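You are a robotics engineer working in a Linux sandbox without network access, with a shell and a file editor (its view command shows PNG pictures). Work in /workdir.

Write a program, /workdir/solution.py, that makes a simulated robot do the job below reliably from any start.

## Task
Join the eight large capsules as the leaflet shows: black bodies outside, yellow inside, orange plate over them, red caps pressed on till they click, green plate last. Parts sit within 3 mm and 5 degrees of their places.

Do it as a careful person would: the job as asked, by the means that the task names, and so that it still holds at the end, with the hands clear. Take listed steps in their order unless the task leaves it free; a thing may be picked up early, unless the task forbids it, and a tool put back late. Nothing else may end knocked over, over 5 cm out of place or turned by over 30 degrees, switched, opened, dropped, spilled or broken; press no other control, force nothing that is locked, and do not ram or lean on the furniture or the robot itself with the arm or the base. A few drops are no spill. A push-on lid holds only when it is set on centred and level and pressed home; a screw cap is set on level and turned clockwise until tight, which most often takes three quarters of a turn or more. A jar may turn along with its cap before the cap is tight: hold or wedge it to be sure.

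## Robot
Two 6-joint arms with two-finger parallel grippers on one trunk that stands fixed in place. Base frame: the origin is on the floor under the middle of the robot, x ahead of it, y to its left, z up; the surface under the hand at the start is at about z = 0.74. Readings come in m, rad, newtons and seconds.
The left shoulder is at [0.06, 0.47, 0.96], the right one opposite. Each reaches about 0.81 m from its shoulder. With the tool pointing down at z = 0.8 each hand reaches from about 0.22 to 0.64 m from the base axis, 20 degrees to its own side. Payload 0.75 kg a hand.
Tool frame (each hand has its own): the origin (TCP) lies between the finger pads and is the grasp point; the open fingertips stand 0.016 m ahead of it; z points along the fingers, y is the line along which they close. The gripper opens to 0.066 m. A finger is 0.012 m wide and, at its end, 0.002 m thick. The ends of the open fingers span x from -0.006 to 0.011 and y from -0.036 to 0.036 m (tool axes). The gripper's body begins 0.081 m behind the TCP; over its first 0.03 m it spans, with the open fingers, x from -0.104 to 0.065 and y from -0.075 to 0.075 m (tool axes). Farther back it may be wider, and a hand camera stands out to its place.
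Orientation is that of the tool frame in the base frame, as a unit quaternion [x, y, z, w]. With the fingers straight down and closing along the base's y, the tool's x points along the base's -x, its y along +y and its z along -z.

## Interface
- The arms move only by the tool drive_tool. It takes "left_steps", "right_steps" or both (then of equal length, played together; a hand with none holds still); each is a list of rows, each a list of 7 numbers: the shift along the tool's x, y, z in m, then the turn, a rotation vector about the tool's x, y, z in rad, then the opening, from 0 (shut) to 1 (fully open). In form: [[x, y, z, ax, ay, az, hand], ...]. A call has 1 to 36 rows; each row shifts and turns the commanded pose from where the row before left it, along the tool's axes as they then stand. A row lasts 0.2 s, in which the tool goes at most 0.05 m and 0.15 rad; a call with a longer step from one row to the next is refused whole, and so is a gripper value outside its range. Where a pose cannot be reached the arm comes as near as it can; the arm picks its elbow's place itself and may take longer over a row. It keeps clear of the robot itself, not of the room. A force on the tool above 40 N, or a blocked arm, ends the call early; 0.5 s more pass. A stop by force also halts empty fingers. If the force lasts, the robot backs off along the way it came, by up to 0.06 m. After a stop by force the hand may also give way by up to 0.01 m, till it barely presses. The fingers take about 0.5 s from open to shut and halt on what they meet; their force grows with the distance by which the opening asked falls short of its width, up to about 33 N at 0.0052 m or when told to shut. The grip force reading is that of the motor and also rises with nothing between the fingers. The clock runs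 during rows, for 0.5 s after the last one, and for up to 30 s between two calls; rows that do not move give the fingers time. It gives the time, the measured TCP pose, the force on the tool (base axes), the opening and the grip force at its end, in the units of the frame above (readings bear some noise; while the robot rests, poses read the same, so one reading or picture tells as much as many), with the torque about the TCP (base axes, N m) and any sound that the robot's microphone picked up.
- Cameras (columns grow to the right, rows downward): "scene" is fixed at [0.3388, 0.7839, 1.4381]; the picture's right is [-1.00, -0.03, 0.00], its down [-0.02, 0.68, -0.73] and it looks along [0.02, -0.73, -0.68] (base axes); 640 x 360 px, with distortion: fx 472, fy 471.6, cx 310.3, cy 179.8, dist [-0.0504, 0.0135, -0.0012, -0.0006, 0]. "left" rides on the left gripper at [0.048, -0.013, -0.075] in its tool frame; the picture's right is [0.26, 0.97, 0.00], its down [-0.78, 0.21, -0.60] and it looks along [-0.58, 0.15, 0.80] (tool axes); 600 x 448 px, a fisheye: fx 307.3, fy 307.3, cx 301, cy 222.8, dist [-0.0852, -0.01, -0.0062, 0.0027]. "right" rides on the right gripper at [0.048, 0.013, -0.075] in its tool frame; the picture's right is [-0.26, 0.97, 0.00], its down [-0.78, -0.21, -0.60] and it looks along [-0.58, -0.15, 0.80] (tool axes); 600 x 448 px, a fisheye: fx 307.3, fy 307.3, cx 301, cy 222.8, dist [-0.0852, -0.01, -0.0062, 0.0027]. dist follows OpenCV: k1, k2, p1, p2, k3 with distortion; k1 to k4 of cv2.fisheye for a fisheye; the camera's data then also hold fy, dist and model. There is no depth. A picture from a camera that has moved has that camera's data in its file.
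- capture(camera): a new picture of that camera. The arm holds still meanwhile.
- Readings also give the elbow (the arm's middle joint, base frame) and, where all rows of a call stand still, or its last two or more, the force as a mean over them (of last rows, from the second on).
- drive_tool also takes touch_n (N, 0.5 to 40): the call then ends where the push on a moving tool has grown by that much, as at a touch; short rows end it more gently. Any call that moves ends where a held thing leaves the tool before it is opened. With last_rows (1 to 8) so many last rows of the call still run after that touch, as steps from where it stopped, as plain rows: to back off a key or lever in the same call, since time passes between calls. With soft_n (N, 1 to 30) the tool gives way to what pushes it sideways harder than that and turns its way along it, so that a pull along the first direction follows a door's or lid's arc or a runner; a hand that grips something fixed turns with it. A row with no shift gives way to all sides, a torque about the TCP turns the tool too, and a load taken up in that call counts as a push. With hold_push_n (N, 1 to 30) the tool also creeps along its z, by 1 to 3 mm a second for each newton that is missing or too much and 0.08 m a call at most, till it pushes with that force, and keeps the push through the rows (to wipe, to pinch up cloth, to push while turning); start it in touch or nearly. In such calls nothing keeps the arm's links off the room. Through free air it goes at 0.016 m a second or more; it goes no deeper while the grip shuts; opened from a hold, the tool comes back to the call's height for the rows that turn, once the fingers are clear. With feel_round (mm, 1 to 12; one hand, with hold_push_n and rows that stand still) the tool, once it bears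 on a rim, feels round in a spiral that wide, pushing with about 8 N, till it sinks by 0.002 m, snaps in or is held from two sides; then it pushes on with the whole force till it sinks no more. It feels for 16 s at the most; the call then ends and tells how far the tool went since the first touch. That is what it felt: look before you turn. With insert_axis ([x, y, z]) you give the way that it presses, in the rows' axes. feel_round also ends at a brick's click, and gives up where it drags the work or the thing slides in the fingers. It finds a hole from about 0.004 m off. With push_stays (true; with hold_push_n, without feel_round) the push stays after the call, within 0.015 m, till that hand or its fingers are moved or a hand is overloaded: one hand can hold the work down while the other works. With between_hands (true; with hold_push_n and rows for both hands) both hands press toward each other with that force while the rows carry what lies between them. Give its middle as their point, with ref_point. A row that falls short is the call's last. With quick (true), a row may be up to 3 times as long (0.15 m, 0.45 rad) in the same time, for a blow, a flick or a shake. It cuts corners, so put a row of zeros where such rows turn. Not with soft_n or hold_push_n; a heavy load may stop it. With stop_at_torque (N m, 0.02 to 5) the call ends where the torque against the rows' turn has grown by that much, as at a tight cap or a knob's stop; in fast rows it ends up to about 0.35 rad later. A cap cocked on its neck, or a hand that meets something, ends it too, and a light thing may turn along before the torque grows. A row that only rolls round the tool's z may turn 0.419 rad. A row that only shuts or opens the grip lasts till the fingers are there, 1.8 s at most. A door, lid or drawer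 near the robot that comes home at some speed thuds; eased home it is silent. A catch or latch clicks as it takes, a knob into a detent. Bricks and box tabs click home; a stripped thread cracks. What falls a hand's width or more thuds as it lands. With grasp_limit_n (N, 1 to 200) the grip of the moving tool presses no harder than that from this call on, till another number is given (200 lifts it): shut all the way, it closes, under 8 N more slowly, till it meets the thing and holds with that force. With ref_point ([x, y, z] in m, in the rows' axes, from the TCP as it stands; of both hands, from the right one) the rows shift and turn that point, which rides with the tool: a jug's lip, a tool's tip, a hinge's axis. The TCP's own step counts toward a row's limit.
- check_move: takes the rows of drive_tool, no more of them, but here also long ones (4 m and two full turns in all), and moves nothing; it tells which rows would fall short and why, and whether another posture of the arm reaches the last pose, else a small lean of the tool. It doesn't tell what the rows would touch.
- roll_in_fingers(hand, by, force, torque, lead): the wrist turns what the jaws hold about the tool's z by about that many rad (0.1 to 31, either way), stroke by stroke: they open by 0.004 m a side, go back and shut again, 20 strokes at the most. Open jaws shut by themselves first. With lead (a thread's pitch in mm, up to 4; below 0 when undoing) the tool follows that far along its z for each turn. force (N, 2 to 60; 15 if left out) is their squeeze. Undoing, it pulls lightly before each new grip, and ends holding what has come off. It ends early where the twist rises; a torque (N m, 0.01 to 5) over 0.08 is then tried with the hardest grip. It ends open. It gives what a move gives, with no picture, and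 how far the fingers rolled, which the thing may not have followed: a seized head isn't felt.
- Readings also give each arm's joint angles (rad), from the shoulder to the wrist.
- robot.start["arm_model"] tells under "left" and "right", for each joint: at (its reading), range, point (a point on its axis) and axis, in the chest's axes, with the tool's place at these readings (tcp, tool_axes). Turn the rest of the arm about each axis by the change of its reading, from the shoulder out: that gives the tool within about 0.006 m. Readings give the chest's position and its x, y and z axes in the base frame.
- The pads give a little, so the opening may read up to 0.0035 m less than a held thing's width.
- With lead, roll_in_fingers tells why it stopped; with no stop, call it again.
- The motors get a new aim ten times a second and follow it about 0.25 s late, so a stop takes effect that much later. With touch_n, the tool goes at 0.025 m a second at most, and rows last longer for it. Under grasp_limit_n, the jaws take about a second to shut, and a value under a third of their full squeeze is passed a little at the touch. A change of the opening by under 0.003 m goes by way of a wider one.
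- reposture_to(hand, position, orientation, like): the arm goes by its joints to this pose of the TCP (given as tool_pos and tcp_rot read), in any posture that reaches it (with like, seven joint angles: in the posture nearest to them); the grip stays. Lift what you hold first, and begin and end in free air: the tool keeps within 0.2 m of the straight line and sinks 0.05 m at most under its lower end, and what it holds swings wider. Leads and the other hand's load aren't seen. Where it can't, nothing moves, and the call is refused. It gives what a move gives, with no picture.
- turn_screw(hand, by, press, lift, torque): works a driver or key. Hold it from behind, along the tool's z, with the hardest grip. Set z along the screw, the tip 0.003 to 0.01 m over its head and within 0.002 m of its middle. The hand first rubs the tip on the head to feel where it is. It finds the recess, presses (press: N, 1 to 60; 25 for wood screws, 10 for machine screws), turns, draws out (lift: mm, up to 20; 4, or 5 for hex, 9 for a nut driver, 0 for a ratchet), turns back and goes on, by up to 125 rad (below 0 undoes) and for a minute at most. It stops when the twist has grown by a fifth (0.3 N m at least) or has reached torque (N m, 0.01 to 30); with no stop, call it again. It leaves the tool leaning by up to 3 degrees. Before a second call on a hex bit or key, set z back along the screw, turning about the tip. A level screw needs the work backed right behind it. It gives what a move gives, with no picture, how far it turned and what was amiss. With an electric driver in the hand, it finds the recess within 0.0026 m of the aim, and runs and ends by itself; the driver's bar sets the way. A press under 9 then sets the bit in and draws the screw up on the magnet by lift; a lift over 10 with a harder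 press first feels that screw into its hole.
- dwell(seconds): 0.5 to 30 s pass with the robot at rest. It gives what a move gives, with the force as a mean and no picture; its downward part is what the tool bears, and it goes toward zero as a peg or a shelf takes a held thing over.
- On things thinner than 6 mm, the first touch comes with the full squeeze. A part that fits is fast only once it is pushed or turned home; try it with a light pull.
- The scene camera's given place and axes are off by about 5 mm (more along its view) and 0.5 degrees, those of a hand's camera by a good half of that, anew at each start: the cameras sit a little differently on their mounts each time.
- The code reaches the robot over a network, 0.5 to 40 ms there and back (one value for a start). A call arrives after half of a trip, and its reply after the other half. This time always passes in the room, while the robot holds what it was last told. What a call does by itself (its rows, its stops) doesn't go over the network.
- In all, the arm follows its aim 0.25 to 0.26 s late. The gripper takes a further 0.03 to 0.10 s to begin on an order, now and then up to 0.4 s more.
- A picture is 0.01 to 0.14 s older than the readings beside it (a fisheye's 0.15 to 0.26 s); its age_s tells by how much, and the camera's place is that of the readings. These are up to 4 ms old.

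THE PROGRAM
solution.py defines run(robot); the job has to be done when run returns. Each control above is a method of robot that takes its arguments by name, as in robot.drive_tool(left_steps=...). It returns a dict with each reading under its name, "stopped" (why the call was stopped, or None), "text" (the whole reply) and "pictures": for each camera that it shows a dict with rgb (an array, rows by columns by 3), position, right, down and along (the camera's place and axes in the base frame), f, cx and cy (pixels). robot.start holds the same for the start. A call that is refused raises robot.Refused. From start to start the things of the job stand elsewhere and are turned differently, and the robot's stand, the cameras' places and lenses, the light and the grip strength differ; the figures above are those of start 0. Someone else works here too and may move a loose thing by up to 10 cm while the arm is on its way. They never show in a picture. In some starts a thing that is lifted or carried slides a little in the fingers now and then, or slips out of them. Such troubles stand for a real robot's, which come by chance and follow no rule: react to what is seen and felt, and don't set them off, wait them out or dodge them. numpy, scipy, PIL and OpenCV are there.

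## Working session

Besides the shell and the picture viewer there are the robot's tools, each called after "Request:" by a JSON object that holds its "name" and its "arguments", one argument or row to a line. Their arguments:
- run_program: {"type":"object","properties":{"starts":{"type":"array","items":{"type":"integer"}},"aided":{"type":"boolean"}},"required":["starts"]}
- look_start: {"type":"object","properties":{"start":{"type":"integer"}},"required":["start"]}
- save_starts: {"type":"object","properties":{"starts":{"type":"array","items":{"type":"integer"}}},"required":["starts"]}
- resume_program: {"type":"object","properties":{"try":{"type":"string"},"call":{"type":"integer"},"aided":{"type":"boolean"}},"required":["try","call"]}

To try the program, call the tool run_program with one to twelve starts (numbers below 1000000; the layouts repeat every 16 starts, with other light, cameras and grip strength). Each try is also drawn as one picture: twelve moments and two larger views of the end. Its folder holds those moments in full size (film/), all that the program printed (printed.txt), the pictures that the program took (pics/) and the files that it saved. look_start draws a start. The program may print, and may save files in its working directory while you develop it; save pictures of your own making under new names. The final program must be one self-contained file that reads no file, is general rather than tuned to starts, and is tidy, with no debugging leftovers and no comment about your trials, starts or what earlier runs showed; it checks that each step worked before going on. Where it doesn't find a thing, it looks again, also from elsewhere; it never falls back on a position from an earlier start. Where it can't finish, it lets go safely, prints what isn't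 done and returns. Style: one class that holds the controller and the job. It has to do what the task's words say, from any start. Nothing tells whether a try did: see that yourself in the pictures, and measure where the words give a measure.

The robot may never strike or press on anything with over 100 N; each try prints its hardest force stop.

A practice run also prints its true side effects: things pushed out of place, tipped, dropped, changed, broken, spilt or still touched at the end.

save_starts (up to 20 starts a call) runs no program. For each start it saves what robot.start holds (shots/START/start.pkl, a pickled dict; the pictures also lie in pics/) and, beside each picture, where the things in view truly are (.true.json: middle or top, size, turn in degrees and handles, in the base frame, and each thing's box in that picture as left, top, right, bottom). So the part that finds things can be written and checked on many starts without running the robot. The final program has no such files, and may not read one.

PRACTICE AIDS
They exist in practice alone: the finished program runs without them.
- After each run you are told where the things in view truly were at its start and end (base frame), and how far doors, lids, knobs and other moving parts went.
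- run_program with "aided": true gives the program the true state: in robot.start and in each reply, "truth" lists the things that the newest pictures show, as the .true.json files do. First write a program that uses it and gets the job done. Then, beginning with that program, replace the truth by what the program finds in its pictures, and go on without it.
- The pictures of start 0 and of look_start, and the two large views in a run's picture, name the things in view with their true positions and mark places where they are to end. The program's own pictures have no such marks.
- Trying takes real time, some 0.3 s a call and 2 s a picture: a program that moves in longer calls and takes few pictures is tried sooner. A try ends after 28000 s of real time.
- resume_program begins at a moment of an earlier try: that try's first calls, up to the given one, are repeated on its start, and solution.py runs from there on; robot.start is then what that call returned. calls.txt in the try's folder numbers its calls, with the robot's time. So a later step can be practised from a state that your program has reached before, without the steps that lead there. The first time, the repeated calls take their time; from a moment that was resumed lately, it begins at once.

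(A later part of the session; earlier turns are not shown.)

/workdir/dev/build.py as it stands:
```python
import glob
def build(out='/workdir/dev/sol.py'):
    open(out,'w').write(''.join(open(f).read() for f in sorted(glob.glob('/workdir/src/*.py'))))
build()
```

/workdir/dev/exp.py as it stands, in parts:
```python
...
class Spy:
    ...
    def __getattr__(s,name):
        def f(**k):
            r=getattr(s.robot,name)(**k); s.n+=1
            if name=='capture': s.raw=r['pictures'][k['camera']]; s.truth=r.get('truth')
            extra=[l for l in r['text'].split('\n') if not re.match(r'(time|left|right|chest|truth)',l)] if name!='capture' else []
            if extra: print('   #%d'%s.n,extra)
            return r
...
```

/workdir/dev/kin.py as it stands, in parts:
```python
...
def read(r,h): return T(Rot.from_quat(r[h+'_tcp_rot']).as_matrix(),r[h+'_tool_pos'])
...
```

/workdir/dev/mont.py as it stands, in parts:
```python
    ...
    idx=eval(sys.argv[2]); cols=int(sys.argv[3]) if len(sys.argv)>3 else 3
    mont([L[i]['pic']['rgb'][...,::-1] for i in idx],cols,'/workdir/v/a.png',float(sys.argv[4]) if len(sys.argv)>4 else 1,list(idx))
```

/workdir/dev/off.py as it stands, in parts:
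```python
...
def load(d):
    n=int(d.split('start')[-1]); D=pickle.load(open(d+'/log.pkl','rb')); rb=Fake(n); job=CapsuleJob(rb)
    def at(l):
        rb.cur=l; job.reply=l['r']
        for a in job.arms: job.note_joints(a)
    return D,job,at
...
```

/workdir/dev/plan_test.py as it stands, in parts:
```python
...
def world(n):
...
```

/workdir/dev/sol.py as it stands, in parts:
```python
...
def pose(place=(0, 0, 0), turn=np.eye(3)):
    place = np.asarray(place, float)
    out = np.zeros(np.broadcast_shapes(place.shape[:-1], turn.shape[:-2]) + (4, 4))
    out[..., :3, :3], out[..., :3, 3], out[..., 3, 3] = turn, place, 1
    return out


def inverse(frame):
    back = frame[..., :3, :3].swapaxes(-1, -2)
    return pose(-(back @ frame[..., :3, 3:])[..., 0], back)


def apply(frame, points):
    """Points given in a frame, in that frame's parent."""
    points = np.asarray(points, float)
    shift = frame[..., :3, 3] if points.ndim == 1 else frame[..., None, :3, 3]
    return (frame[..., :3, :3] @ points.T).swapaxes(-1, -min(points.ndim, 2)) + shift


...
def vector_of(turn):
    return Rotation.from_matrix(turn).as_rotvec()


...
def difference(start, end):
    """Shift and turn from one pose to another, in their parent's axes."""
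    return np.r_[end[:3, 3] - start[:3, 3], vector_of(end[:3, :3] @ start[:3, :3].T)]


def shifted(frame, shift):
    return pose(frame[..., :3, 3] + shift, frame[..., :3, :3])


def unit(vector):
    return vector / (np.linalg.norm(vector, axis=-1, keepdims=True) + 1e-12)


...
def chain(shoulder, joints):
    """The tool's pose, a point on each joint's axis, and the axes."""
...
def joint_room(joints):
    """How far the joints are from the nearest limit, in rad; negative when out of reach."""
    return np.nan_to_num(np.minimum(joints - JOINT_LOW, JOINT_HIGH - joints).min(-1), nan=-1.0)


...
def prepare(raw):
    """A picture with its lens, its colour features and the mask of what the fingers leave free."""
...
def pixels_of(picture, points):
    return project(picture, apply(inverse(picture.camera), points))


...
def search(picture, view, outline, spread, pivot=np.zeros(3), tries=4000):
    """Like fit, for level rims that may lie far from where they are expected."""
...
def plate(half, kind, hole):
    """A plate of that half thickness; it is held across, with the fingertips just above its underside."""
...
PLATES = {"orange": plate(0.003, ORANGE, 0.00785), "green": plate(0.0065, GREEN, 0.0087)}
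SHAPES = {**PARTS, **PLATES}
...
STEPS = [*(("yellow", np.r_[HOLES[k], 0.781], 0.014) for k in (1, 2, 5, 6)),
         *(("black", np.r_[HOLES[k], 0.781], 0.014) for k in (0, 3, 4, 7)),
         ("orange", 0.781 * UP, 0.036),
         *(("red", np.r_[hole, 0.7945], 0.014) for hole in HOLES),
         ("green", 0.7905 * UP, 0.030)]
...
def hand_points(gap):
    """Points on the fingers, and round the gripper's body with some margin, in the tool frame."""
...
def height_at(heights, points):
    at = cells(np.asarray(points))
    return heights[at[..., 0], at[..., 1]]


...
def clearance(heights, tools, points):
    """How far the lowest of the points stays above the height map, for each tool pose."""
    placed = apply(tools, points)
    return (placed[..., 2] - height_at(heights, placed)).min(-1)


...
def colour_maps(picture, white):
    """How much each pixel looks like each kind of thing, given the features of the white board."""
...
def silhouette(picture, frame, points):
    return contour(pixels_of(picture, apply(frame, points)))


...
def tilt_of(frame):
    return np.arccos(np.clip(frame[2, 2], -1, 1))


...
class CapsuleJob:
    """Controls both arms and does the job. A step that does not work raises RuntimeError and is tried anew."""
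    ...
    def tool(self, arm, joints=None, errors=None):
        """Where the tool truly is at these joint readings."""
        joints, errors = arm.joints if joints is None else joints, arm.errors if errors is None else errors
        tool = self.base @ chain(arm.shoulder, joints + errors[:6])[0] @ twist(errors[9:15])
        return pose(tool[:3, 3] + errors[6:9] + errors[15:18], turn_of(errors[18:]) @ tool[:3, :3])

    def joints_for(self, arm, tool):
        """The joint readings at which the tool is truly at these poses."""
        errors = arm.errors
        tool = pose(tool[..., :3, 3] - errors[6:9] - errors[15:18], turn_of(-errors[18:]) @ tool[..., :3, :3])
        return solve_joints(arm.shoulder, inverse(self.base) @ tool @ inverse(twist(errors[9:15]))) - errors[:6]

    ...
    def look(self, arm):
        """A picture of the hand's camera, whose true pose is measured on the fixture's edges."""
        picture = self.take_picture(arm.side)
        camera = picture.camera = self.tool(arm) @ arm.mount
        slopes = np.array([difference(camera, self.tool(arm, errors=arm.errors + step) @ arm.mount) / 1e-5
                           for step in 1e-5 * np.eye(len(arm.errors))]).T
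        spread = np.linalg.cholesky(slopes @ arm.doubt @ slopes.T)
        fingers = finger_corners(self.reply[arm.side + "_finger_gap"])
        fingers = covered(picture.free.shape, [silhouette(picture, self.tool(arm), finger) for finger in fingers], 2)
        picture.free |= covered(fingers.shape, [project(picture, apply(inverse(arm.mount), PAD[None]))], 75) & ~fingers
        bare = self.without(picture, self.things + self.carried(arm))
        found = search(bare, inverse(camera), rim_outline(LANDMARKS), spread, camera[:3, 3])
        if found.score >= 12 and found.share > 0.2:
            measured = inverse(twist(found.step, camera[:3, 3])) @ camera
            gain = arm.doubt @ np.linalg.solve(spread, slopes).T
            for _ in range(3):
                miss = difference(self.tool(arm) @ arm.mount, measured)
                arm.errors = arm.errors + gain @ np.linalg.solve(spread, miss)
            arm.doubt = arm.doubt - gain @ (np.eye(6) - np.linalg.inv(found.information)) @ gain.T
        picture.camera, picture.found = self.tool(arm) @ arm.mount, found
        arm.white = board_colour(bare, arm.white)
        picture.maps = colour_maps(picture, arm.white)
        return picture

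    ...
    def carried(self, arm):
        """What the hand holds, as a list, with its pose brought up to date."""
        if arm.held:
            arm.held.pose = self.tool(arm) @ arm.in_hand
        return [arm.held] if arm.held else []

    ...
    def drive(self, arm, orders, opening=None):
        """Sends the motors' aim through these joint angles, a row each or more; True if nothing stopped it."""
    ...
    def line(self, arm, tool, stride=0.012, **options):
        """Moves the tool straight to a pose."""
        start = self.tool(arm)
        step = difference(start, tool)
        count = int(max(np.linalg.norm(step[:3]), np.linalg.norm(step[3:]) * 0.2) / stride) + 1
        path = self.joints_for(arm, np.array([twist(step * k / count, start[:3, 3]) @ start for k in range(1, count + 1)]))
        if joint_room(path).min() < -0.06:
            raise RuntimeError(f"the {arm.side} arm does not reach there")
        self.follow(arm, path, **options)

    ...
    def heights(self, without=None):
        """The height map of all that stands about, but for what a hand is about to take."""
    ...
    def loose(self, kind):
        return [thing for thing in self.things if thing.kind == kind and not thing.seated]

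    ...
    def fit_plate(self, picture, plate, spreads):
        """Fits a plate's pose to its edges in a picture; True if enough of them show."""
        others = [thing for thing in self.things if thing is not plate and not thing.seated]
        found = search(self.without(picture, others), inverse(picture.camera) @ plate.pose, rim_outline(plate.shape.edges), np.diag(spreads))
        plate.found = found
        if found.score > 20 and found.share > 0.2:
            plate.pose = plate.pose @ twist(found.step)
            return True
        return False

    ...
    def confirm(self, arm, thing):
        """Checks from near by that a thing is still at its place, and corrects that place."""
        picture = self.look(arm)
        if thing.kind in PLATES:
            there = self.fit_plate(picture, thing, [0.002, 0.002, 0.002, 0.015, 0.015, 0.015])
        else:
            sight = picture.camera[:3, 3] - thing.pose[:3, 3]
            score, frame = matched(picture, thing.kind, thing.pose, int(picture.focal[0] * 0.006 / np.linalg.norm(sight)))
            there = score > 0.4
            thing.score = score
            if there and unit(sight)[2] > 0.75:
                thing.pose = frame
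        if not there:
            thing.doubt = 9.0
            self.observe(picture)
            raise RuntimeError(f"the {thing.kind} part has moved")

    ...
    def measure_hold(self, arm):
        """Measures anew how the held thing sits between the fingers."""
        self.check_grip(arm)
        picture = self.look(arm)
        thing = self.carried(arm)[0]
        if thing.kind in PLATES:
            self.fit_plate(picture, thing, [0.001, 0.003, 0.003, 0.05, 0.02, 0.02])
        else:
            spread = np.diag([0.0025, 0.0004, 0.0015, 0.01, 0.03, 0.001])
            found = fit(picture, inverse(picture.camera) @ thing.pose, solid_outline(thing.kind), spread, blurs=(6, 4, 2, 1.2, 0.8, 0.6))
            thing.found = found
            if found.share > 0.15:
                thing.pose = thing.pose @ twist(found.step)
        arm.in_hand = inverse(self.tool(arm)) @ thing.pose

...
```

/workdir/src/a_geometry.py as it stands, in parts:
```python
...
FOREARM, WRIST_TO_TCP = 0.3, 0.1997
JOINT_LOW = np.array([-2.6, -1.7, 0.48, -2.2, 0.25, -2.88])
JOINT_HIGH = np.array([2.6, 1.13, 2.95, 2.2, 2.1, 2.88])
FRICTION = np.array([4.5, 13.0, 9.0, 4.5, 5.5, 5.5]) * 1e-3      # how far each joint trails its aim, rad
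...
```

```bash
cd /workdir/dev && cat > pt2.py <<'E'
from plan_test import *
def state(n,upto):
    job=world(n)
    for kind,seat,depth in STEPS[:upto]:
        c=sorted(job.loose(kind),key=lambda t:np.linalg.norm(t.pose[:3,3]-seat))
        if c: c[0].pose=pose(seat); c[0].seated=True
    return job
def why(n,upto,xy):
    job=state(n,upto); th=min(job.things,key=lambda t:np.linalg.norm(t.pose[:2,3]*1e3-xy)); sh=th.shape
    H=job.heights(th); print('layout',n,th.kind,th.pose[:3,3]*1e3,'tilt',int(np.degrees(tilt_of(th.pose))),'near',[(t.kind[0],*(t.pose[:2,3]*1e3).round().astype(int).tolist()) for t in job.things if t is not th and not t.seated and np.linalg.norm(t.pose[:2,3]-th.pose[:2,3])<0.12])
    for arm in job.arms:
        tools=((th.pose@pose(turn=sh.spins))[:,None]@inverse(sh.grips)).reshape(-1,4,4)
        tools=tools[(tools[:,2,2]<-0.1)&(abs(tools[:,2,1])<(0.02 if len(sh.spins)>2 else 0.35))]
        J=job.joints_for(arm,tools); r=joint_room(J); r2=joint_room(job.joints_for(arm,shifted(tools,HOVER*UP)))
        ok=(r>0.0)
        span=np.linalg.norm((th.pose[:3,3]-apply(job.base,arm.shoulder))[:2])
        if not ok.any(): print('  ',arm.side,'span %.3f'%span,'no reach'); continue
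        P=hand_points(sh.gap); cl=clearance(H,tools[ok],P); k=cl.argmax(); pl=apply(tools[ok][k],P); w=(pl[:,2]-height_at(H,pl)).argmin()
        t=tools[ok][k]
        print('  ',arm.side,'span %.3f'%span,ok.sum(),'best clear %.1f'%(cl.max()*1e3),'n>0',(cl>0).sum(),'tilt %d'%np.degrees(np.arccos(-t[2,2])),'xz %.2f'%t[2,0],'room %.2f %.2f'%(r[ok][k],r2[ok][k]),'pt',P[w]*1e3,'at',pl[w]*1e3)
if __name__=='__main__':
    why(3,12,(169,-117)); why(4,9,(97,11)); why(5,10,(124,53)); why(5,15,(-131,-372)); why(5,17,(90,-213)); why(10,9,(74,-20)); why(12,17,(102,-37)); why(14,4,(103,-61))
E
python pt2.py
```

```text
layout 3 red [ 169. -117.  749.] tilt 117 near []
   left span 0.817 no reach
   right span 0.683 10 best clear 2.4 n>0 7 tilt 31 xz -0.53 room 0.02 0.11 pt [ 8.8 18.4 15.5] at [ 158.3 -101.7  742.4]
layout 4 red [ 97.  11. 762.] tilt 0 near []
   left span 0.748 no reach
   right span 0.711 58 best clear -18.5 n>0 0 tilt 40 xz 0.64 room 0.00 0.09 pt [-81.   0. -81.] at [-11.7 -49.2 779.5]
layout 5 red [124.  53. 762.] tilt 0 near []
   left span 0.705 94 best clear 4.7 n>0 4 tilt 40 xz 0.64 room 0.01 0.10 pt [-1.5 18.4 15.5] at [110.6  40.3 756.7]
   right span 0.896 no reach
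layout 5 red [-131. -372.  749.] tilt 117 near []
   left span 0.824 no reach
   right span 0.432 54 best clear 4.4 n>0 54 tilt 1 xz 0.03 room 0.49 0.60 pt [-1.5 18.4 15.5] at [-141.3 -355.7  744.4]
layout 5 green [  90. -213.  770.] tilt 0 near []
   left span 0.830 no reach
   right span 0.703 no reach
layout 10 red [ 74. -20. 762.] tilt 0 near []
   left span 0.686 189 best clear 0.7 n>0 1 tilt 29 xz -0.50 room 0.00 0.08 pt [ 63.  -25.3 -64. ] at [-13.   11.9 798.7]
   right span 0.738 no reach
layout 12 green [102. -37. 758.] tilt 0 near []
   left span 0.718 no reach
   right span 0.748 no reach
layout 14 black [103. -61. 769.] tilt 0 near [('r', 117, -134)]
   left span 0.804 no reach
   right span 0.743 no reach
```

```bash
cd /workdir/dev && python - <<'E'
import pickle
s=pickle.load(open('/workdir/shots/0/start.pkl','rb'))
m=s['arm_model']['left']
for k in m: print(k,m[k])
E
grep -l check_move ../runs/*/calls.txt | head; ls ../runs; ls . 
```

```text
at [0.4845, 0.21921, 0.0, 1.4577, 0.00122, 1.48475, 0.47927]
range [[-3.05433, 3.05433], [-1.81514, 1.22173], [0.0, 0.0], [0.03491, 3.10669], [-3.05433, 3.05433], [-1.8326, 2.19911], [-3.05433, 3.05433]]
point [[0.06, 0.47, -0.048], [0.06, 0.47, 0.0], [0.06, 0.47, 0.0], [0.1692, 0.4125, 0.2799], [0.3451, 0.3199, 0.2587], [0.4331, 0.2736, 0.2481], [0.4312, 0.2745, 0.1434]]
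axis [[0.0, 0.0, -1.0], [0.4658, 0.8849, 0.0], [0.0, 0.0, 0.0], [0.4658, 0.8849, 0.0], [-0.8799, 0.4631, 0.1059], [0.4657, 0.885, -0.0012], [0.0183, -0.0083, 0.9998]]
slides [False, False, False, False, False, False, False]
tcp [0.4296, 0.2753, 0.0484]
tool_axes [[-0.9998, 0.0042, 0.0175], [0.0043, 1.0, 0.0082], [-0.0175, 0.0083, -0.9998]]
../runs/002_start0/calls.txt
../runs/010_start0/calls.txt
002_start0
003_start0
004_start0
005_start1
005_start11
005_start12
005_start13
005_start14
005_start3
005_start5
005_start6
005_start7
006_start0
007_start0
008_start0
009_start0
010_start0
011_start0
012_start0
013_start0
014_start0
015_start0
016_start0
017_start0
__pycache__
build.py
calib1.pkl
calib1.py
calib2.py
calib3.py
calib4.py
calib5.py
cam.py
col.py
det.pkl
drv.py
e1.py
e2.py
e3.py
e4.py
e5.py
e6.py
edge.py
exp.py
fr1.py
fr2.py
fr3.py
fr4.py
kin.py
mont.py
off.py
pics.pkl
plan_test.py
pt2.py
sol.py
t1.py
```

```bash
cd /workdir
cat > solution.py <<'E'
import sys; sys.path.insert(0,'/workdir/dev')
from sol import *
np.set_printoptions(suppress=True,linewidth=200,precision=3)
def run(robot):
    job=CapsuleJob(robot); arm=job.arms[1]; arm.sag*=0
    def rows_to(q):
        goal=chain(arm.shoulder,np.array(q))[0]; step=inverse(arm.aim)@goal
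        return [[*step[:3,3].tolist(),*vector_of(step[:3,:3]).tolist(),1.0]]
    job.drive(arm,list(np.linspace(arm.joints,[0.1,0.9,0.5,0,0.6,0],14))+[np.array([0.1,0.9,0.5,0,0.6,0])]*3)
    print(job.reply['stopped'],arm.joints)
    for q in ([0.1,1.12,0.4,0,0.3,0],[0.1,1.15,0.4,0,0.3,0],[0.1,1.18,0.4,0,0.3,0],[0.1,1.21,0.4,0,0.3,0],[0.1,1.26,0.4,0,0.3,0],[0.1,1.1,0.25,0,0.3,0],[0.1,1.1,0.6,0,0.0,0]):
        print(q,robot.check_move(right_steps=rows_to(q))['text'][:260].replace('\n',' | '))
    for q in ([0.1,1.1,0.5,0,0.3,0],[0.1,1.13,0.5,0,0.2,0],[0.1,1.16,0.5,0,0.1,0],[0.1,1.19,0.5,0,0.1,0],[0.1,1.215,0.5,0,0.1,0],[0.1,1.215,0.35,0,0.3,0],[0.1,1.215,0.25,0,0.5,0],[0.1,1.1,0.25,0,0.6,0],[0.1,1.1,0.6,0,0.0,0],[0.1,1.1,0.7,0,-0.2,0]):
        q=np.array(q); job.drive(arm,list(np.linspace(arm.order,q,4))[1:]+[q]*4)
        print(q,arm.joints,job.reply['stopped'],job.reply['right_wrist_force'],[l for l in job.reply['text'].split('\n') if not re.match('time|left|right|chest|truth',l)])
E
```

```text
(no output)
```

Request:
{"name": "run_program", "arguments": {
  "starts": [14],
  "aided": true
}}

```text
start 14: the program ran to its end; ended at 24 s after 18 calls; force stops 0; side effects: none; picture: runs/018_start14/film.png
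truly, at the start (base frame, m): large charcoal capsule body middle [0.42, 0.225, 0.769], turned -6.0 degrees; large turmeric capsule body middle [0.677, 0.223, 0.769], turned -146.0 degrees; large turmeric capsule body middle [0.618, 0.172, 0.769], turned -42.0 degrees; large charcoal capsule body middle [0.673, -0.051, 0.769], turned 77.0 degrees; large charcoal capsule body middle [0.382, 0.252, 0.769], turned 57.0 degrees; large turmeric capsule body middle [0.504, 0.218, 0.769], turned -100.0 degrees; large turmeric capsule body middle [0.358, -0.027, 0.757], turned 90.0 degrees; large charcoal capsule body middle [0.391, 0.295, 0.769], turned -84.0 degrees; large middle plate middle [0.445, 0.01, 0.767], turned -90.0 degrees; large capping plate middle [0.511, -0.398, 0.746], turned -7.0 degrees; large red cap middle [0.425, -0.263, 0.762], turned 143.0 degrees; large red cap middle [0.379, -0.323, 0.75], turned 156.0 degrees; large red cap middle [0.538, -0.282, 0.762], turned -137.0 degrees; large red cap middle [0.687, -0.124, 0.762], turned 162.0 degrees; large red cap middle [0.61, -0.256, 0.762], turned 141.0 degrees; large red cap middle [0.469, -0.138, 0.762], turned -127.0 degrees
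truly, at the end (base frame, m): large charcoal capsule body middle [0.42, 0.225, 0.769], turned -6.0 degrees; large turmeric capsule body middle [0.677, 0.223, 0.769], turned -146.0 degrees; large turmeric capsule body middle [0.618, 0.172, 0.769], turned -42.0 degrees; large charcoal capsule body middle [0.673, -0.051, 0.769], turned 77.0 degrees; large charcoal capsule body middle [0.382, 0.252, 0.769], turned 57.0 degrees; large turmeric capsule body middle [0.504, 0.218, 0.769], turned -100.0 degrees; large turmeric capsule body middle [0.358, -0.027, 0.757], turned 90.0 degrees; large charcoal capsule body middle [0.391, 0.295, 0.769], turned -84.0 degrees; large middle plate middle [0.445, 0.01, 0.767], turned -90.0 degrees; large capping plate middle [0.511, -0.398, 0.746], turned -7.0 degrees; large red cap middle [0.425, -0.263, 0.762], turned 143.0 degrees; large red cap middle [0.379, -0.323, 0.75], turned 156.0 degrees; large red cap middle [0.538, -0.282, 0.762], turned -137.0 degrees; large red cap middle [0.687, -0.124, 0.762], turned 162.0 degrees; large red cap middle [0.61, -0.256, 0.762], turned 141.0 degrees; large red cap middle [0.469, -0.138, 0.762], turned -127.0 degrees
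None [0.099 0.904 0.504 0.007 0.613 0.016]
[0.1, 1.12, 0.4, 0, 0.3, 0] every row is in reach
[0.1, 1.15, 0.4, 0, 0.3, 0] every row is in reach
[0.1, 1.18, 0.4, 0, 0.3, 0] every row is in reach
[0.1, 1.21, 0.4, 0, 0.3, 0] every row is in reach
[0.1, 1.26, 0.4, 0, 0.3, 0] right hand would fall short: row 1 (row 1: joint 2 at its end (1 is at the shoulder); short by 0.008 m and 0.0 rad; no clear posture reaches the last pose from here)
[0.1, 1.1, 0.25, 0, 0.3, 0] every row is in reach
[0.1, 1.1, 0.6, 0, 0.0, 0] every row is in reach
[0.1 1.1 0.5 0.  0.3 0. ] [0.098 1.123 0.466 0.005 0.337 0.009] None [-15.8, -2.5, 1.2] []
[0.1  1.13 0.5  0.   0.2  0.  ] [ 0.099  1.145  0.474 -0.016  0.226  0.03 ] None [-6.8, -1.6, 1.5] []
[0.1  1.16 0.5  0.   0.1  0.  ] [ 0.099  1.176  0.472 -0.014  0.133  0.026] None [-7.0, -1.9, 1.8] []
[0.1  1.19 0.5  0.   0.1  0.  ] [ 0.099  1.205  0.475 -0.005  0.122  0.021] None [-7.4, -1.3, 2.2] []
[0.1   1.215 0.5   0.    0.1   0.   ] [ 0.099  1.23   0.476 -0.021  0.117  0.033] None [-6.7, -1.9, 2.3] []
[0.1   1.215 0.35  0.    0.3   0.   ] [0.1   1.258 0.33  0.005 0.309 0.016] None [12.2, 1.7, -3.1] []
[0.1   1.215 0.25  0.    0.5   0.   ] [ 0.1    1.246  0.26   0.017  0.503 -0.   ] None [1.3, -0.5, -2.8] []
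[0.1  1.1  0.25 0.   0.6  0.  ] [ 0.1    1.119  0.234  0.021  0.624 -0.003] None [-4.1, -0.5, 0.4] []
[0.1 1.1 0.6 0.  0.  0. ] [ 0.098  1.118  0.573  0.023  0.017 -0.01 ] None [4.5, 0.6, 1.7] []
[ 0.1  1.1  0.7  0.  -0.2  0. ] [ 0.099  1.109  0.682  0.003 -0.183  0.01 ] None [2.8, 1.7, 2.5] []
```

Request:
{"name": "look_start", "arguments": {
  "start": 14
}}

```text
time: 0.0
left_tool_pos: [0.3823, 0.1671, 0.9672]
left_tcp_rot: [0.002, 1.0, 0.007, -0.008]
left_wrist_force: [-0.4, 0.0, -0.5]
left_moment: [0.01, -0.01, -0.01]
left_finger_gap: 0.066
left_gripper_force: 0.0
left_joint angles: [0.754, 0.325, 0.0, 1.442, 0.0, 1.396, 0.749]
left_elbow: [0.1706, 0.3642, 1.2231]
right_tool_pos: [0.3236, -0.1415, 1.04]
right_tcp_rot: [-0.003, 1.0, -0.007, -0.006]
right_wrist_force: [0.1, -0.6, 0.4]
right_moment: [-0.03, 0.02, 0.0]
right_finger_gap: 0.0659
right_gripper_force: 0.0
right_joint angles: [0.894, 0.223, 0.0, 1.344, 0.002, 1.592, 0.888]
right_elbow: [0.1364, -0.372, 1.2387]
chest position: [0.0, -0.0001, 0.96]
chest axes: [[1.0, 0.0, 0.0], [0.0, 1.0, 0.0], [0.0, 0.0, 1.0]]
pictures: runs/019_start14/pics/000_scene.png, runs/019_start14/pics/000_right.png, runs/019_start14/pics/000_left.png
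```

View /workdir/runs/019_start14/pics/000_scene.png

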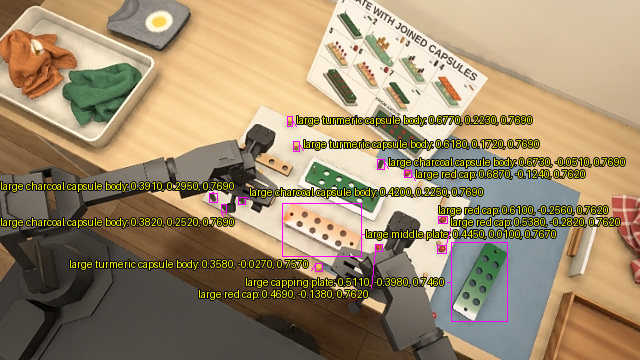

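```bash
cd /workdir && sed -i 's/JOINT_LOW = np.array(\[-2.6, -1.7, 0.48, -2.2, 0.25, -2.88\])/JOINT_LOW = np.array([-2.6, -1.7, 0.42, -2.2, 0.16, -2.9])/; s/JOINT_HIGH = np.array(\[2.6, 1.13, 2.95, 2.2, 2.1, 2.88\])/JOINT_HIGH = np.array([2.6, 1.24, 2.95, 2.2, 2.1, 2.9])/' src/a_geometry.py && grep JOINT_ src/a_geometry.py | head -2 && cd dev && python pt2.py && python plan_test.py "[3,4,5,9,10,11,12,13,14,15]"
```

```text
JOINT_LOW = np.array([-2.6, -1.7, 0.42, -2.2, 0.16, -2.9])
JOINT_HIGH = np.array([2.6, 1.24, 2.95, 2.2, 2.1, 2.9])
layout 3 red [ 169. -117.  749.] tilt 117 near []
   left span 0.817 no reach
   right span 0.683 16 best clear 2.6 n>0 9 tilt 26 xz -0.45 room 0.05 0.13 pt [ 8.8 18.4 15.5] at [ 157.9 -101.9  742.6]
layout 4 red [ 97.  11. 762.] tilt 0 near []
   left span 0.748 25 best clear -34.2 n>0 0 tilt 54 xz -0.82 room 0.02 0.12 pt [ 52. -38. -59.] at [ 10.3  46.1 763.8]
   right span 0.711 204 best clear -3.9 n>0 0 tilt 35 xz -0.57 room 0.00 0.08 pt [ 70.   25.3 -73. ] at [ 13.1 -53.7 794.1]
layout 5 red [124.  53. 762.] tilt 0 near []
   left span 0.705 236 best clear 5.0 n>0 28 tilt 29 xz 0.50 room 0.00 -0.01 pt [-1.5 18.4 15.5] at [111.5  39.3 757. ]
   right span 0.896 no reach
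layout 5 red [-131. -372.  749.] tilt 117 near []
   left span 0.824 no reach
   right span 0.432 71 best clear 4.4 n>0 68 tilt 1 xz 0.03 room 0.60 0.71 pt [-1.5 18.4 15.5] at [-141.3 -355.7  744.4]
layout 5 green [  90. -213.  770.] tilt 0 near []
   left span 0.830 no reach
   right span 0.703 no reach
layout 10 red [ 74. -20. 762.] tilt 0 near []
   left span 0.686 352 best clear 1.4 n>0 6 tilt 25 xz 0.42 room 0.01 -0.00 pt [-15.2  38.  -22. ] at [ 28.5 -38.5 785.4]
   right span 0.738 62 best clear -21.4 n>0 0 tilt 50 xz 0.77 room 0.03 0.13 pt [-25.2 -22.4 -46. ] at [ 20.  -56.2 776.6]
layout 12 green [102. -37. 758.] tilt 0 near []
   left span 0.718 no reach
   right span 0.748 no reach
layout 14 black [103. -61. 769.] tilt 0 near [('r', 117, -134)]
   left span 0.804 no reach
   right span 0.743 79 best clear 8.2 n>0 13 tilt 50 xz -0.77 room 0.02 0.12 pt [ 52.  38. -59.] at [ 17.2 -97.3 786.2]
3 (0.47, 0.01) yL0.6 yL0.1 yR0.9 yL0.4 bL0.1 bL0.2 bL0.3 bL0.1 oL1.1 rR2.3 rR1.1 rR1.1 r(117)FAIL[ 169. -117.  749.] rR1.0 r(180)R6.5R2.5 - - gR1.1  7s
4 (0.52, -0.04) yR0.4 yR1.2 yR0.1 yL0.4 bR0.4 bL0.4 bR0.4 bL0.4 oR1.5 rFAIL[ 97.  11. 762.] rR1.1 rR1.1 rR1.2 rR1.0 rR1.1 - - gR0.1  1s
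5 (0.57, 0.11) yL0.4 yL0.1 yL0.1 yL0.1 bL0.5 bL0.1 bL0.2 bL0.1 oL1.2 rL1.4 rL1.8 rL1.0 rL1.0 rL1.8 rR2.9L1.3 r(117)FAIL[-131. -372.  749.] - gFAIL[  90. -213.  770.]  4s
9 (0.52, -0.04) yR0.7 yL0.5 yL0.3 yL0.1 bR0.4 bL0.4 bL1.5 bL0.1 oR1.5 rL5.2R1.3 rR1.1 rR1.0 rR1.1 rR2.3 rR1.3 - - gR0.1  2s
10 (0.52, 0.06) yL0.9 yL0.1 yL0.1 yL0.1 bL0.1 bL0.1 bL0.2 bL0.1 oL1.1 rL4.2 rL1.0 rL1.1 rL2.5 rR1.3 rR1.2 - - gR1.5  2s
11 (0.47, -0.09) yR0.7 yL0.6 yR0.4 yL0.4 bR2.3 bL0.4 bL1.7R0.4 bL0.4 oR1.4 rR1.0 rR1.0 rR1.0 rR1.0 rR1.0 r(153)R13.1L7.1~14R1.4 - - gR0.8  7s
12 (0.52, 0.06) yL0.4 yL0.1 yL0.1 yL0.1 bL0.3 bL0.1 bL0.2 bL0.1 oL1.1 rL1.1 rR1.8 r(153)L7.1L3.9~7L1.0 rR4.1L1.4 rR1.3 rR1.2 - - gFAIL[102. -37. 758.]  7s
13 (0.52, -0.09) yR0.4 yL1.4 yR0.4 yL0.7 bL1.7R0.4 bL0.9 b(89)L4.0R0.4 bL0.6 oR1.4 rR1.1 rL6.5R1.3 rR1.0 rR1.0 rR1.0 r(153)R7.0R2.5 - - gR1.1  5s
14 (0.57, 0.01) yL0.9 yL0.2 yL0.3 yL0.1 bR4.3 bL0.5 bL1.0 bL0.1 oL2.5 rR3.0 rR1.9 rR2.3 rR3.2L1.9 rR1.3 rR1.3 - - gR3.1L1.8  2s
15 (0.52, 0.01) yL0.4 yL0.1 yL0.1 yL0.1 bL1.2 bL0.1 bR0.4 bL0.4 oL1.4 rR3.2 rR1.1 rR1.4 rR2.1 rR1.0 rR1.1 - - gR0.5  1s
```

```bash
cd /workdir && cat > dev/wrap.py <<'E'
"""Development wrapper: logging, truth comparison, checkpoints."""
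import sys; sys.path.insert(0,'/workdir/dev')
from sol import *
import sol, pickle, json, os, re, time, glob, io, traceback
np.set_printoptions(suppress=True,linewidth=200,precision=1)
OS={0:(.47,.01),3:(.47,.01),6:(.47,.01),1:(.52,.11),2:(.52,-.04),4:(.52,-.04),9:(.52,-.04),5:(.57,.11),7:(.47,-.09),11:(.47,-.09),8:(.52,.06),10:(.52,.06),12:(.52,.06),13:(.52,-.09),14:(.57,.01),15:(.52,.01)}
KIND={'large charcoal capsule body':'black','large turmeric capsule body':'yellow','large red cap':'red','large middle plate':'orange','large capping plate':'green'}
LOG=open('dev.log','w',buffering=1) if re.search(r'start\d+',os.getcwd()) else sys.stdout
class Spy:
    def __init__(s,robot,n=0): s.robot=robot; s.start=robot.start; s.n=n; s.truth=None; s.raw=None; s.t=robot.start.get('time',0); s.pic=0; s.last=robot.start
    def __getattr__(s,name):
        def f(**k):
            r=getattr(s.robot,name)(**k); s.n+=1; s.t=r.get('time',s.t); s.last=r
            if name=='capture': s.raw=r['pictures'][k['camera']]; s.truth=r.get('truth'); s.pic+=1
            extra=[l for l in r['text'].split('\n') if not re.match(r'(time|left|right|chest|truth)',l)] if name!='capture' else []
            if extra: print('   #%d'%s.n,extra,file=LOG)
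            return r
        return f
class P(pickle.Pickler):
    def persistent_id(s,o):
        for k,v in SHAPES.items():
            if o is v: return k
class U(pickle.Unpickler):
    def persistent_load(s,k): return SHAPES[k]
def mm(v): return '('+','.join('%.1f'%x for x in np.asarray(v)*1e3)+')'
class Dev(CapsuleJob):
    stop_after=99
    def __init__(s,robot):
        s.start_no=int(re.search(r'start(\d+)',os.getcwd()).group(1)); s.resumed=False
        if robot.start['time']>0.5:
            for f in sorted(glob.glob(f'/workdir/runs/*_start{s.start_no}/state_*.pkl'),reverse=True):
                if abs(float(f.split('_t')[-1][:-4])-robot.start['time'])<0.06: break
            else: raise Exception('no state for time %s'%robot.start['time'])
            s.__dict__.update(U(open(f,'rb')).load()); s.robot=Spy(robot,int(f.split('state_')[-1].split('_')[0])); s.reply=robot.start; s.resumed=True
        else: super().__init__(Spy(robot))
        s.O=np.r_[OS[s.start_no%16],0]; os.makedirs('looks',exist_ok=True)
    def say(s,*a): print('%4d %5.0f'%(s.robot.n,s.robot.t),*a,file=LOG)
    def checkpoint(s):
        P(open('state_%d_t%.2f.pkl'%(s.robot.n,s.robot.t),'wb')).dump({k:v for k,v in s.__dict__.items() if k not in ('robot','reply')})
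    def true(s,thing,frame=None):
        frame=thing.pose if frame is None else frame
        c=[t for t in s.robot.truth or [] if KIND.get(t['name'])==thing.kind]
        if not c: return ''
        t=min(c,key=lambda t:np.linalg.norm(t['centre']-s.O-frame[:3,3]))
        return 'true-est%s tilt %d/%d'%(mm(t['centre']-s.O-frame[:3,3]),t['tilt'],np.degrees(tilt_of(frame)))
    def begin(s):
        if s.resumed: return
        super().begin(); s.say('base err',mm(inverse(s.base)[:3,3]-s.O),'things',' '.join('%s%s'%(t.kind[0],tuple((t.pose[:2,3]*1e3).round().astype(int).tolist())) for t in s.things))
    def look(s,arm):
        p=super().look(arm); s.last_look=None
        P(open('looks/%d.pkl'%s.robot.n,'wb')).dump(dict(raw={**s.robot.raw,'rgb':cv2.imencode('.png',s.robot.raw['rgb'])[1]},camera=p.camera,tool=s.tool(arm),side=arm.side,truth=s.robot.truth,gap=s.reply[arm.side+'_finger_gap'],O=s.O,white=arm.white,things=s.things,held=arm.held,in_hand=getattr(arm,'in_hand',None),caller=sys._getframe(1).f_code.co_name))
        f=s.fits.get('look')
        if f is not None and (f.score<25 or np.linalg.norm(f.step[:3])>0.003): s.say('   look sc %d sh %.2f step'%(f.score,f.share),mm(f.step))
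        return p
    @property
    def fits(s): return FITS
    def do_step(s,i):
        s.checkpoint()
        if i>=s.stop_after: raise KeyboardInterrupt
        s.say('STEP',i,STEPS[i][0]); super().do_step(i); s.say('  seated',s.true(s.seated[i],pose(STEPS[i][1])))
    def inspect(s,thing):
        t=super().inspect(thing); s.say('  inspect',mm(t.pose[:3,3]),'lead %.2f'%t.lead,s.true(t)); return t
    def route(s,*a,**k):
        m=super().route(*a,**k); tool=m.start@inverse(m.grip)
        s.say('  route',m.arm.side,'cost %.1f'%m.cost,'final' if m.final else 'via '+mm(m.places[0][:3,3]),'pitch %d'%np.degrees(np.arcsin(-tool[2,0]))); return m
    def confirm(s,arm,thing):
        before=thing.pose[:3,3].copy()
        try: super().confirm(arm,thing)
        finally: s.say('  confirm',s.score(thing),'moved',mm(thing.pose[:3,3]-before),s.true(thing))
    def score(s,thing):
        f=FITS.get('fit_plate'); return ('sc %d sh %.2f'%(f.score,f.share) if f else '') if thing.kind in PLATES else 'sc %.2f'%FITS.get('matched',0)
    def measure_hold(s,arm):
        before=arm.in_hand.copy(); super().measure_hold(arm); th=s.carried(arm)[0]; f=FITS.get('fit_plate' if th.kind in PLATES else 'measure_hold')
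        d=difference(before,arm.in_hand)
        s.say('  hold gap %.1f sc %d sh %.2f'%(s.reply[arm.side+'_finger_gap']*1e3,f.score,f.share),'chg',mm(d[:3]),np.degrees(d[3:]),s.true(th))
    def settle(s,arm,tool,points,within):
        n=s.robot.n; super().settle(arm,tool,points,within); s.say('  settle n',s.robot.n-n,mm((apply(s.tool(arm),points)-apply(tool,points)).mean(0)))
    def lower(s,arm,place,beyond):
        left=super().lower(arm,place,beyond); s.say('  lower left %.1f'%(left*1e3),'xy',mm((arm.held.pose-place)[:2,3]),'F',s.reply[arm.side+'_wrist_force'],'clicks',s.clicks); return left
    def is_seated(s,p,thing,seat):
        ok=super().is_seated(p,thing,seat)
        if not ok or sys._getframe(1).f_code.co_name=='do_step': s.say('  is_seated',ok,s.score(thing),s.true(thing,pose(seat)))
        return ok
    def recover(s):
        s.say('SETBACK',sys.exc_info()[1]); super().recover()
FITS={}
def tap(name):
    inner=getattr(sol,name)
    def f(*a,**k):
        r=inner(*a,**k); FITS['matched' if name=='matched' else sys._getframe(1).f_code.co_name]=r[0] if name=='matched' else r; return r
    setattr(sol,name,f)
for name in ('fit','search','matched'): tap(name)
def run(robot,stop_after=99):
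    job=Dev(robot); job.stop_after=stop_after
    try: job.run()
    except KeyboardInterrupt: print('halted')
    except Exception: traceback.print_exc(file=LOG); raise
E
python - <<'E'
import re
for p,subs in {'src/f_robot.py':[("picture.camera, picture.found = self.tool(arm) @ arm.mount, found","picture.camera = self.tool(arm) @ arm.mount")],
 'src/i_find.py':[("        plate.found = found\n",""),("            thing.score = score\n","")],
 'src/j_handle.py':[("            thing.found = found\n","")],
 'src/k_job.py':[("        thing.score = score\n","")],
 'src/g_motion.py':[("< -0.06:","< -0.03:")]}.items():
    s=open('/workdir/'+p).read()
    for a,b in subs:
        assert a in s,(p,a); s=s.replace(a,b)
    open('/workdir/'+p,'w').write(s)
E
python dev/build.py
cat > solution.py <<'E'
import sys; sys.path.insert(0,'/workdir/dev')
import wrap
def run(robot): wrap.run(robot,3)
E
```

```text
(no output)
```

Request:
{"name": "run_program", "arguments": {
  "starts": [0],
  "aided": true
}}

```text
start 0: the program ran to its end; ended at 209 s after 124 calls; force stops 0; side effects: none; picture: runs/020_start0/film.png
truly, at the start (base frame, m): large charcoal capsule body middle [0.464, 0.371, 0.757], turned 73.0 degrees; large turmeric capsule body middle [0.247, 0.027, 0.757], turned -11.0 degrees; large turmeric capsule body middle [0.278, 0.096, 0.769], turned -41.0 degrees; large charcoal capsule body middle [0.501, 0.209, 0.769], turned -117.0 degrees; large charcoal capsule body middle [0.338, 0.333, 0.757], turned 119.0 degrees; large turmeric capsule body middle [0.258, 0.229, 0.757], turned 29.0 degrees; large turmeric capsule body middle [0.518, 0.335, 0.757], turned 127.0 degrees; large charcoal capsule body middle [0.548, 0.153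, 0.769], turned -35.0 degrees; large middle plate middle [0.345, 0.01, 0.767], turned -90.0 degrees; large capping plate middle [0.56, -0.203, 0.77], turned -90.0 degrees; large red cap middle [0.626, -0.261, 0.75], turned 163.0 degrees; large red cap middle [0.421, -0.246, 0.762], turned 117.0 degrees; large red cap middle [0.404, -0.192, 0.762], turned 146.0 degrees; large red cap middle [0.58, 0.057, 0.762], turned 12.0 degrees; large red cap middle [0.568, 0.016, 0.762], turned -108.0 degrees; large red cap middle [0.571, 0.092, 0.762], turned -118.0 degrees
truly, at the end (base frame, m): large charcoal capsule body middle [0.464, 0.371, 0.757], turned 73.0 degrees; large turmeric capsule body middle [0.484, 0.028, 0.781], turned 177.0 degrees; large turmeric capsule body middle [0.483, -0.007, 0.781], turned 176.0 degrees; large charcoal capsule body middle [0.501, 0.209, 0.769], turned -117.0 degrees; large charcoal capsule body middle [0.338, 0.333, 0.757], turned 119.0 degrees; large turmeric capsule body middle [0.457, -0.009, 0.781], turned -130.0 degrees; large turmeric capsule body middle [0.518, 0.335, 0.757], turned 127.0 degrees; large charcoal capsule body middle [0.548, 0.153, 0.769], turned -35.0 degrees; large middle plate middle [0.345, 0.01, 0.767], turned -90.0 degrees; large capping plate middle [0.56, -0.203, 0.77], turned -90.0 degrees; large red cap middle [0.626, -0.261, 0.75], turned 163.0 degrees; large red cap middle [0.421, -0.246, 0.762], turned 117.0 degrees; large red cap middle [0.404, -0.192, 0.762], turned 146.0 degrees; large red cap middle [0.506, -0.346, 0.75], turned 20.0 degrees; large red cap middle [0.58, 0.057, 0.762], turned 12.0 degrees; large red cap middle [0.568, 0.016, 0.762], turned -108.0 degrees
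halted
```

```bash
cd /workdir && cat runs/020_start0/dev.log
```

```text
   6    22    look sc 151 sh 0.47 step (8.1,5.8,1.6,17.9,9.9,-50.3)
  14    33    look sc 14 sh 0.25 step (-0.1,0.4,0.1,0.5,0.8,-0.1)
  24    59    look sc 255 sh 0.60 step (4.7,7.5,-0.2,-61.9,28.3,-3.1)
  27    62    look sc 108 sh 0.49 step (-3.0,2.0,-0.6,1.4,-2.3,-0.3)
  36    78    look sc 199 sh 0.42 step (1.5,-2.9,0.3,-6.1,-4.6,-0.0)
  38    85 base err (-5.4,-5.6,-0.0) things y(-222, 17) y(-192, 87) y(-214, 220) y(47, 325) b(78, 141) b(31, 197) b(-121, 309) b(-5, 357) r(-68, -204) r(98, 6) r(110, 47) r(101, 82) r(-50, -258) r(157, -269) r(36, -356) r(97, -28) o(-124, -4) g(96, -220)
  38    85 STEP 0 yellow
  40    91   inspect (-191.8,85.8,769.0) lead 1.57 true-est(-0.2,0.2,0.0) tilt 0/0
  40    91   route left cost 0.1 final pitch -25
  42    94   confirm sc 1.11 moved (-0.1,-0.3,0.0) true-est(-0.0,0.4,0.0) tilt 0/0
  44    96   confirm sc 1.26 moved (-0.4,0.6,0.0) true-est(0.4,-0.2,0.0) tilt 0/0
  45    97   settle n 1 (0.0,0.1,-0.0)
  49   102   hold gap 12.7 sc 8 sh 0.18 chg (-0.8,-0.1,-0.3) [-0.  -0.1 -0. ] true-est(0.1,0.3,-0.8) tilt 1/0
  51   108   hold gap 12.7 sc 6 sh 0.13 chg (0.0,0.0,-0.0) [-0.  0. -0.] true-est(-0.4,0.5,-1.7) tilt 1/0
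  53   109   hold gap 12.7 sc 4 sh 0.10 chg (0.0,0.0,-0.0) [ 0. -0. -0.] true-est(-0.9,0.6,-1.6) tilt 1/0
  53   109   settle n 0 (-0.0,0.4,-0.4)
  59   117   lower left 1.1 xy (0.0,0.3) F [-6.4, 7.9, 1.8] clicks 0
  63   121   is_seated True sc 1.10 true-est(-1.0,1.0,0.0) tilt 0/0
  63   121   seated true-est(-1.0,1.0,0.0) tilt 0/0
  63   121 STEP 1 yellow
  65   124    look sc 21 sh 0.39 step (0.5,-0.1,0.1,-0.2,-0.1,1.0)
  65   124   inspect (-222.5,15.8,757.0) lead 1.39 true-est(-0.5,1.2,-0.0) tilt 0/0
  65   124   route left cost 0.1 final pitch -25
  67   130   confirm sc 1.14 moved (-0.9,1.0,0.0) true-est(0.4,0.2,-0.0) tilt 0/0
  69   132   confirm sc 1.31 moved (0.2,-0.1,0.0) true-est(0.2,0.3,-0.0) tilt 0/0
  70   133   settle n 1 (1.0,-0.3,0.6)
  74   138   hold gap 12.9 sc 10 sh 0.23 chg (0.3,-0.0,0.0) [-0.  -0.4 -0. ] true-est(-0.3,0.9,0.6) tilt 1/0
  76   145   hold gap 12.9 sc 8 sh 0.18 chg (-0.3,-0.0,-0.1) [-0.   0.1 -0. ] true-est(-0.8,0.0,-0.4) tilt 1/0
  78   146   hold gap 12.9 sc 9 sh 0.20 chg (-0.0,-0.0,0.0) [-0.   0.1 -0. ] true-est(-0.8,-0.1,-0.2) tilt 1/0
  81   150   settle n 3 (-0.1,-0.3,-0.9)
  87   157   lower left 0.6 xy (-0.0,0.0) F [0.2, 1.4, 3.1] clicks 0
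  91   161   is_seated True sc 1.00 true-est(0.0,0.0,0.0) tilt 0/0
  91   161   seated true-est(0.0,0.0,0.0) tilt 0/0
  91   161 STEP 2 yellow
  93   166   inspect (-211.5,219.0,757.0) lead 1.46 true-est(-0.5,-0.0,-0.0) tilt 0/0
  93   166   route left cost 0.1 final pitch -25
  95   171   confirm sc 1.19 moved (-0.8,-0.2,0.0) true-est(0.3,0.2,-0.0) tilt 0/0
  97   173    look sc 20 sh 0.35 step (-0.3,0.3,-0.2,0.1,-0.0,0.1)
  97   173   confirm sc 1.31 moved (-0.5,0.3,0.0) true-est(0.8,-0.1,-0.0) tilt 0/0
  98   175   settle n 1 (0.7,-0.8,-0.1)
 102   179   hold gap 13.0 sc 8 sh 0.19 chg (-0.8,0.0,-0.7) [ 0.  -0.1  0. ] true-est(-0.2,0.2,-0.5) tilt 1/0
 104   185   hold gap 13.0 sc 11 sh 0.25 chg (-0.2,-0.0,-0.1) [-0. -0. -0.] true-est(0.4,-0.3,0.0) tilt 1/0
 106   187   hold gap 13.0 sc 11 sh 0.23 chg (0.1,-0.0,0.1) [-0.   0.1 -0. ] true-est(0.5,0.0,0.3) tilt 1/0
 114   197   settle n 8 (-0.8,-0.6,2.5)
 120   205   lower left 2.7 xy (1.0,-0.9) F [-2.4, 2.4, 2.4] clicks 0
 124   209   is_seated True sc 1.18 true-est(1.0,-1.0,0.0) tilt 0/0
 124   209   seated true-est(1.0,-1.0,0.0) tilt 0/0
```

```bash
cd /workdir && cat dev/mont.py && cat > dev/lk.py <<'E'
"""lk.py RUN call,call,... [cols scale crop] : overlays of believed things on looks"""
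import build,sys
from wrap import *
from mont import mont
def load(run,call):
    d=glob.glob('/workdir/runs/%s*'%run)[0] if '/' not in run else run
    l=U(open(f'{d}/looks/{call}.pkl','rb')).load(); raw=dict(l['raw']); raw['rgb']=cv2.imdecode(raw['rgb'],1)
    p=prepare(raw); p.camera=l['camera']; p.maps=colour_maps(p,l['white']); p.rgb=raw['rgb']
    if l['held']: l['held'].pose=l['tool']@l['in_hand']
    return p,l
def draw(p,l,scale=1,extra=(),over=True):
    im=cv2.resize(p.rgb,None,fx=scale,fy=scale,interpolation=cv2.INTER_CUBIC)
    def poly(px,c): cv2.polylines(im,[np.rint(((px+.5)*scale-.5)*16).astype(np.int32)],True,c,1,cv2.LINE_AA,4)
    if over:
        for t in l['things']+([l['held']] if l['held'] else [])+list(extra):
            if unit(apply(inverse(p.camera),t.pose[:3,3]))[2]<0.4: continue
            if t.kind in PLATES:
                for q in pixels_of(p,apply(t.pose,t.shape.edges[:,:3])): cv2.circle(im,tuple(np.rint((q+.5)*scale-.5).astype(int).tolist()),1,(0,255,255),-1)
            else: poly(silhouette(p,t.pose,t.shape.hull),(0,255,255))
    return im
if __name__=='__main__':
    a=sys.argv; cols=int(a[3]) if len(a)>3 else 2; sc=float(a[4]) if len(a)>4 else 1; crop=eval(a[5]) if len(a)>5 else None; ims=[]
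    for c in a[2].split(','):
        p,l=load(a[1],c.strip('n')); im=draw(p,l,sc,over='n' not in c)
        if crop: x0,y0,x1,y1=(int(v*sc) for v in crop); im=im[y0:y1,x0:x1].copy()
        cv2.putText(im,c,(4,14),0,0.5,(255,0,255),1); ims.append(im)
    while len(ims)%cols: ims.append(ims[0]*0)
    cv2.imwrite('/workdir/v/a.png',np.vstack([np.hstack(ims[i:i+cols]) for i in range(0,len(ims),cols)])[...,::-1])
E
cd dev && python lk.py 020 44,49,51,53,53n,63 3 1.6 "(170,110,430,340)"; cat > ../solution.py <<'E'
import sys; sys.path.insert(0,'/workdir/dev')
import wrap
def run(robot): wrap.run(robot)
E
```

```text
import cv2, numpy as np, pickle, sys
def mont(ims,cols,out,scale=1.0,labels=None):
    h=max(i.shape[0] for i in ims); w=max(i.shape[1] for i in ims)
    rows=(len(ims)+cols-1)//cols; M=np.zeros((rows*h,cols*w,3),np.uint8)
    for k,i in enumerate(ims):
        i=np.ascontiguousarray(i).copy()
        cv2.putText(i,str(labels[k] if labels is not None else k),(5,20),0,0.6,(0,255,255),2)
        M[k//cols*h:k//cols*h+i.shape[0],k%cols*w:k%cols*w+i.shape[1]]=i
    if scale!=1: M=cv2.resize(M,None,fx=scale,fy=scale,interpolation=cv2.INTER_AREA if scale<1 else cv2.INTER_CUBIC)
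    cv2.imwrite(out,M)
if __name__=='__main__':
    L=pickle.load(open(sys.argv[1]+'/log.pkl','rb'))['pics']
    idx=eval(sys.argv[2]); cols=int(sys.argv[3]) if len(sys.argv)>3 else 3
    mont([L[i]['pic']['rgb'][...,::-1] for i in idx],cols,'/workdir/v/a.png',float(sys.argv[4]) if len(sys.argv)>4 else 1,list(idx))
```

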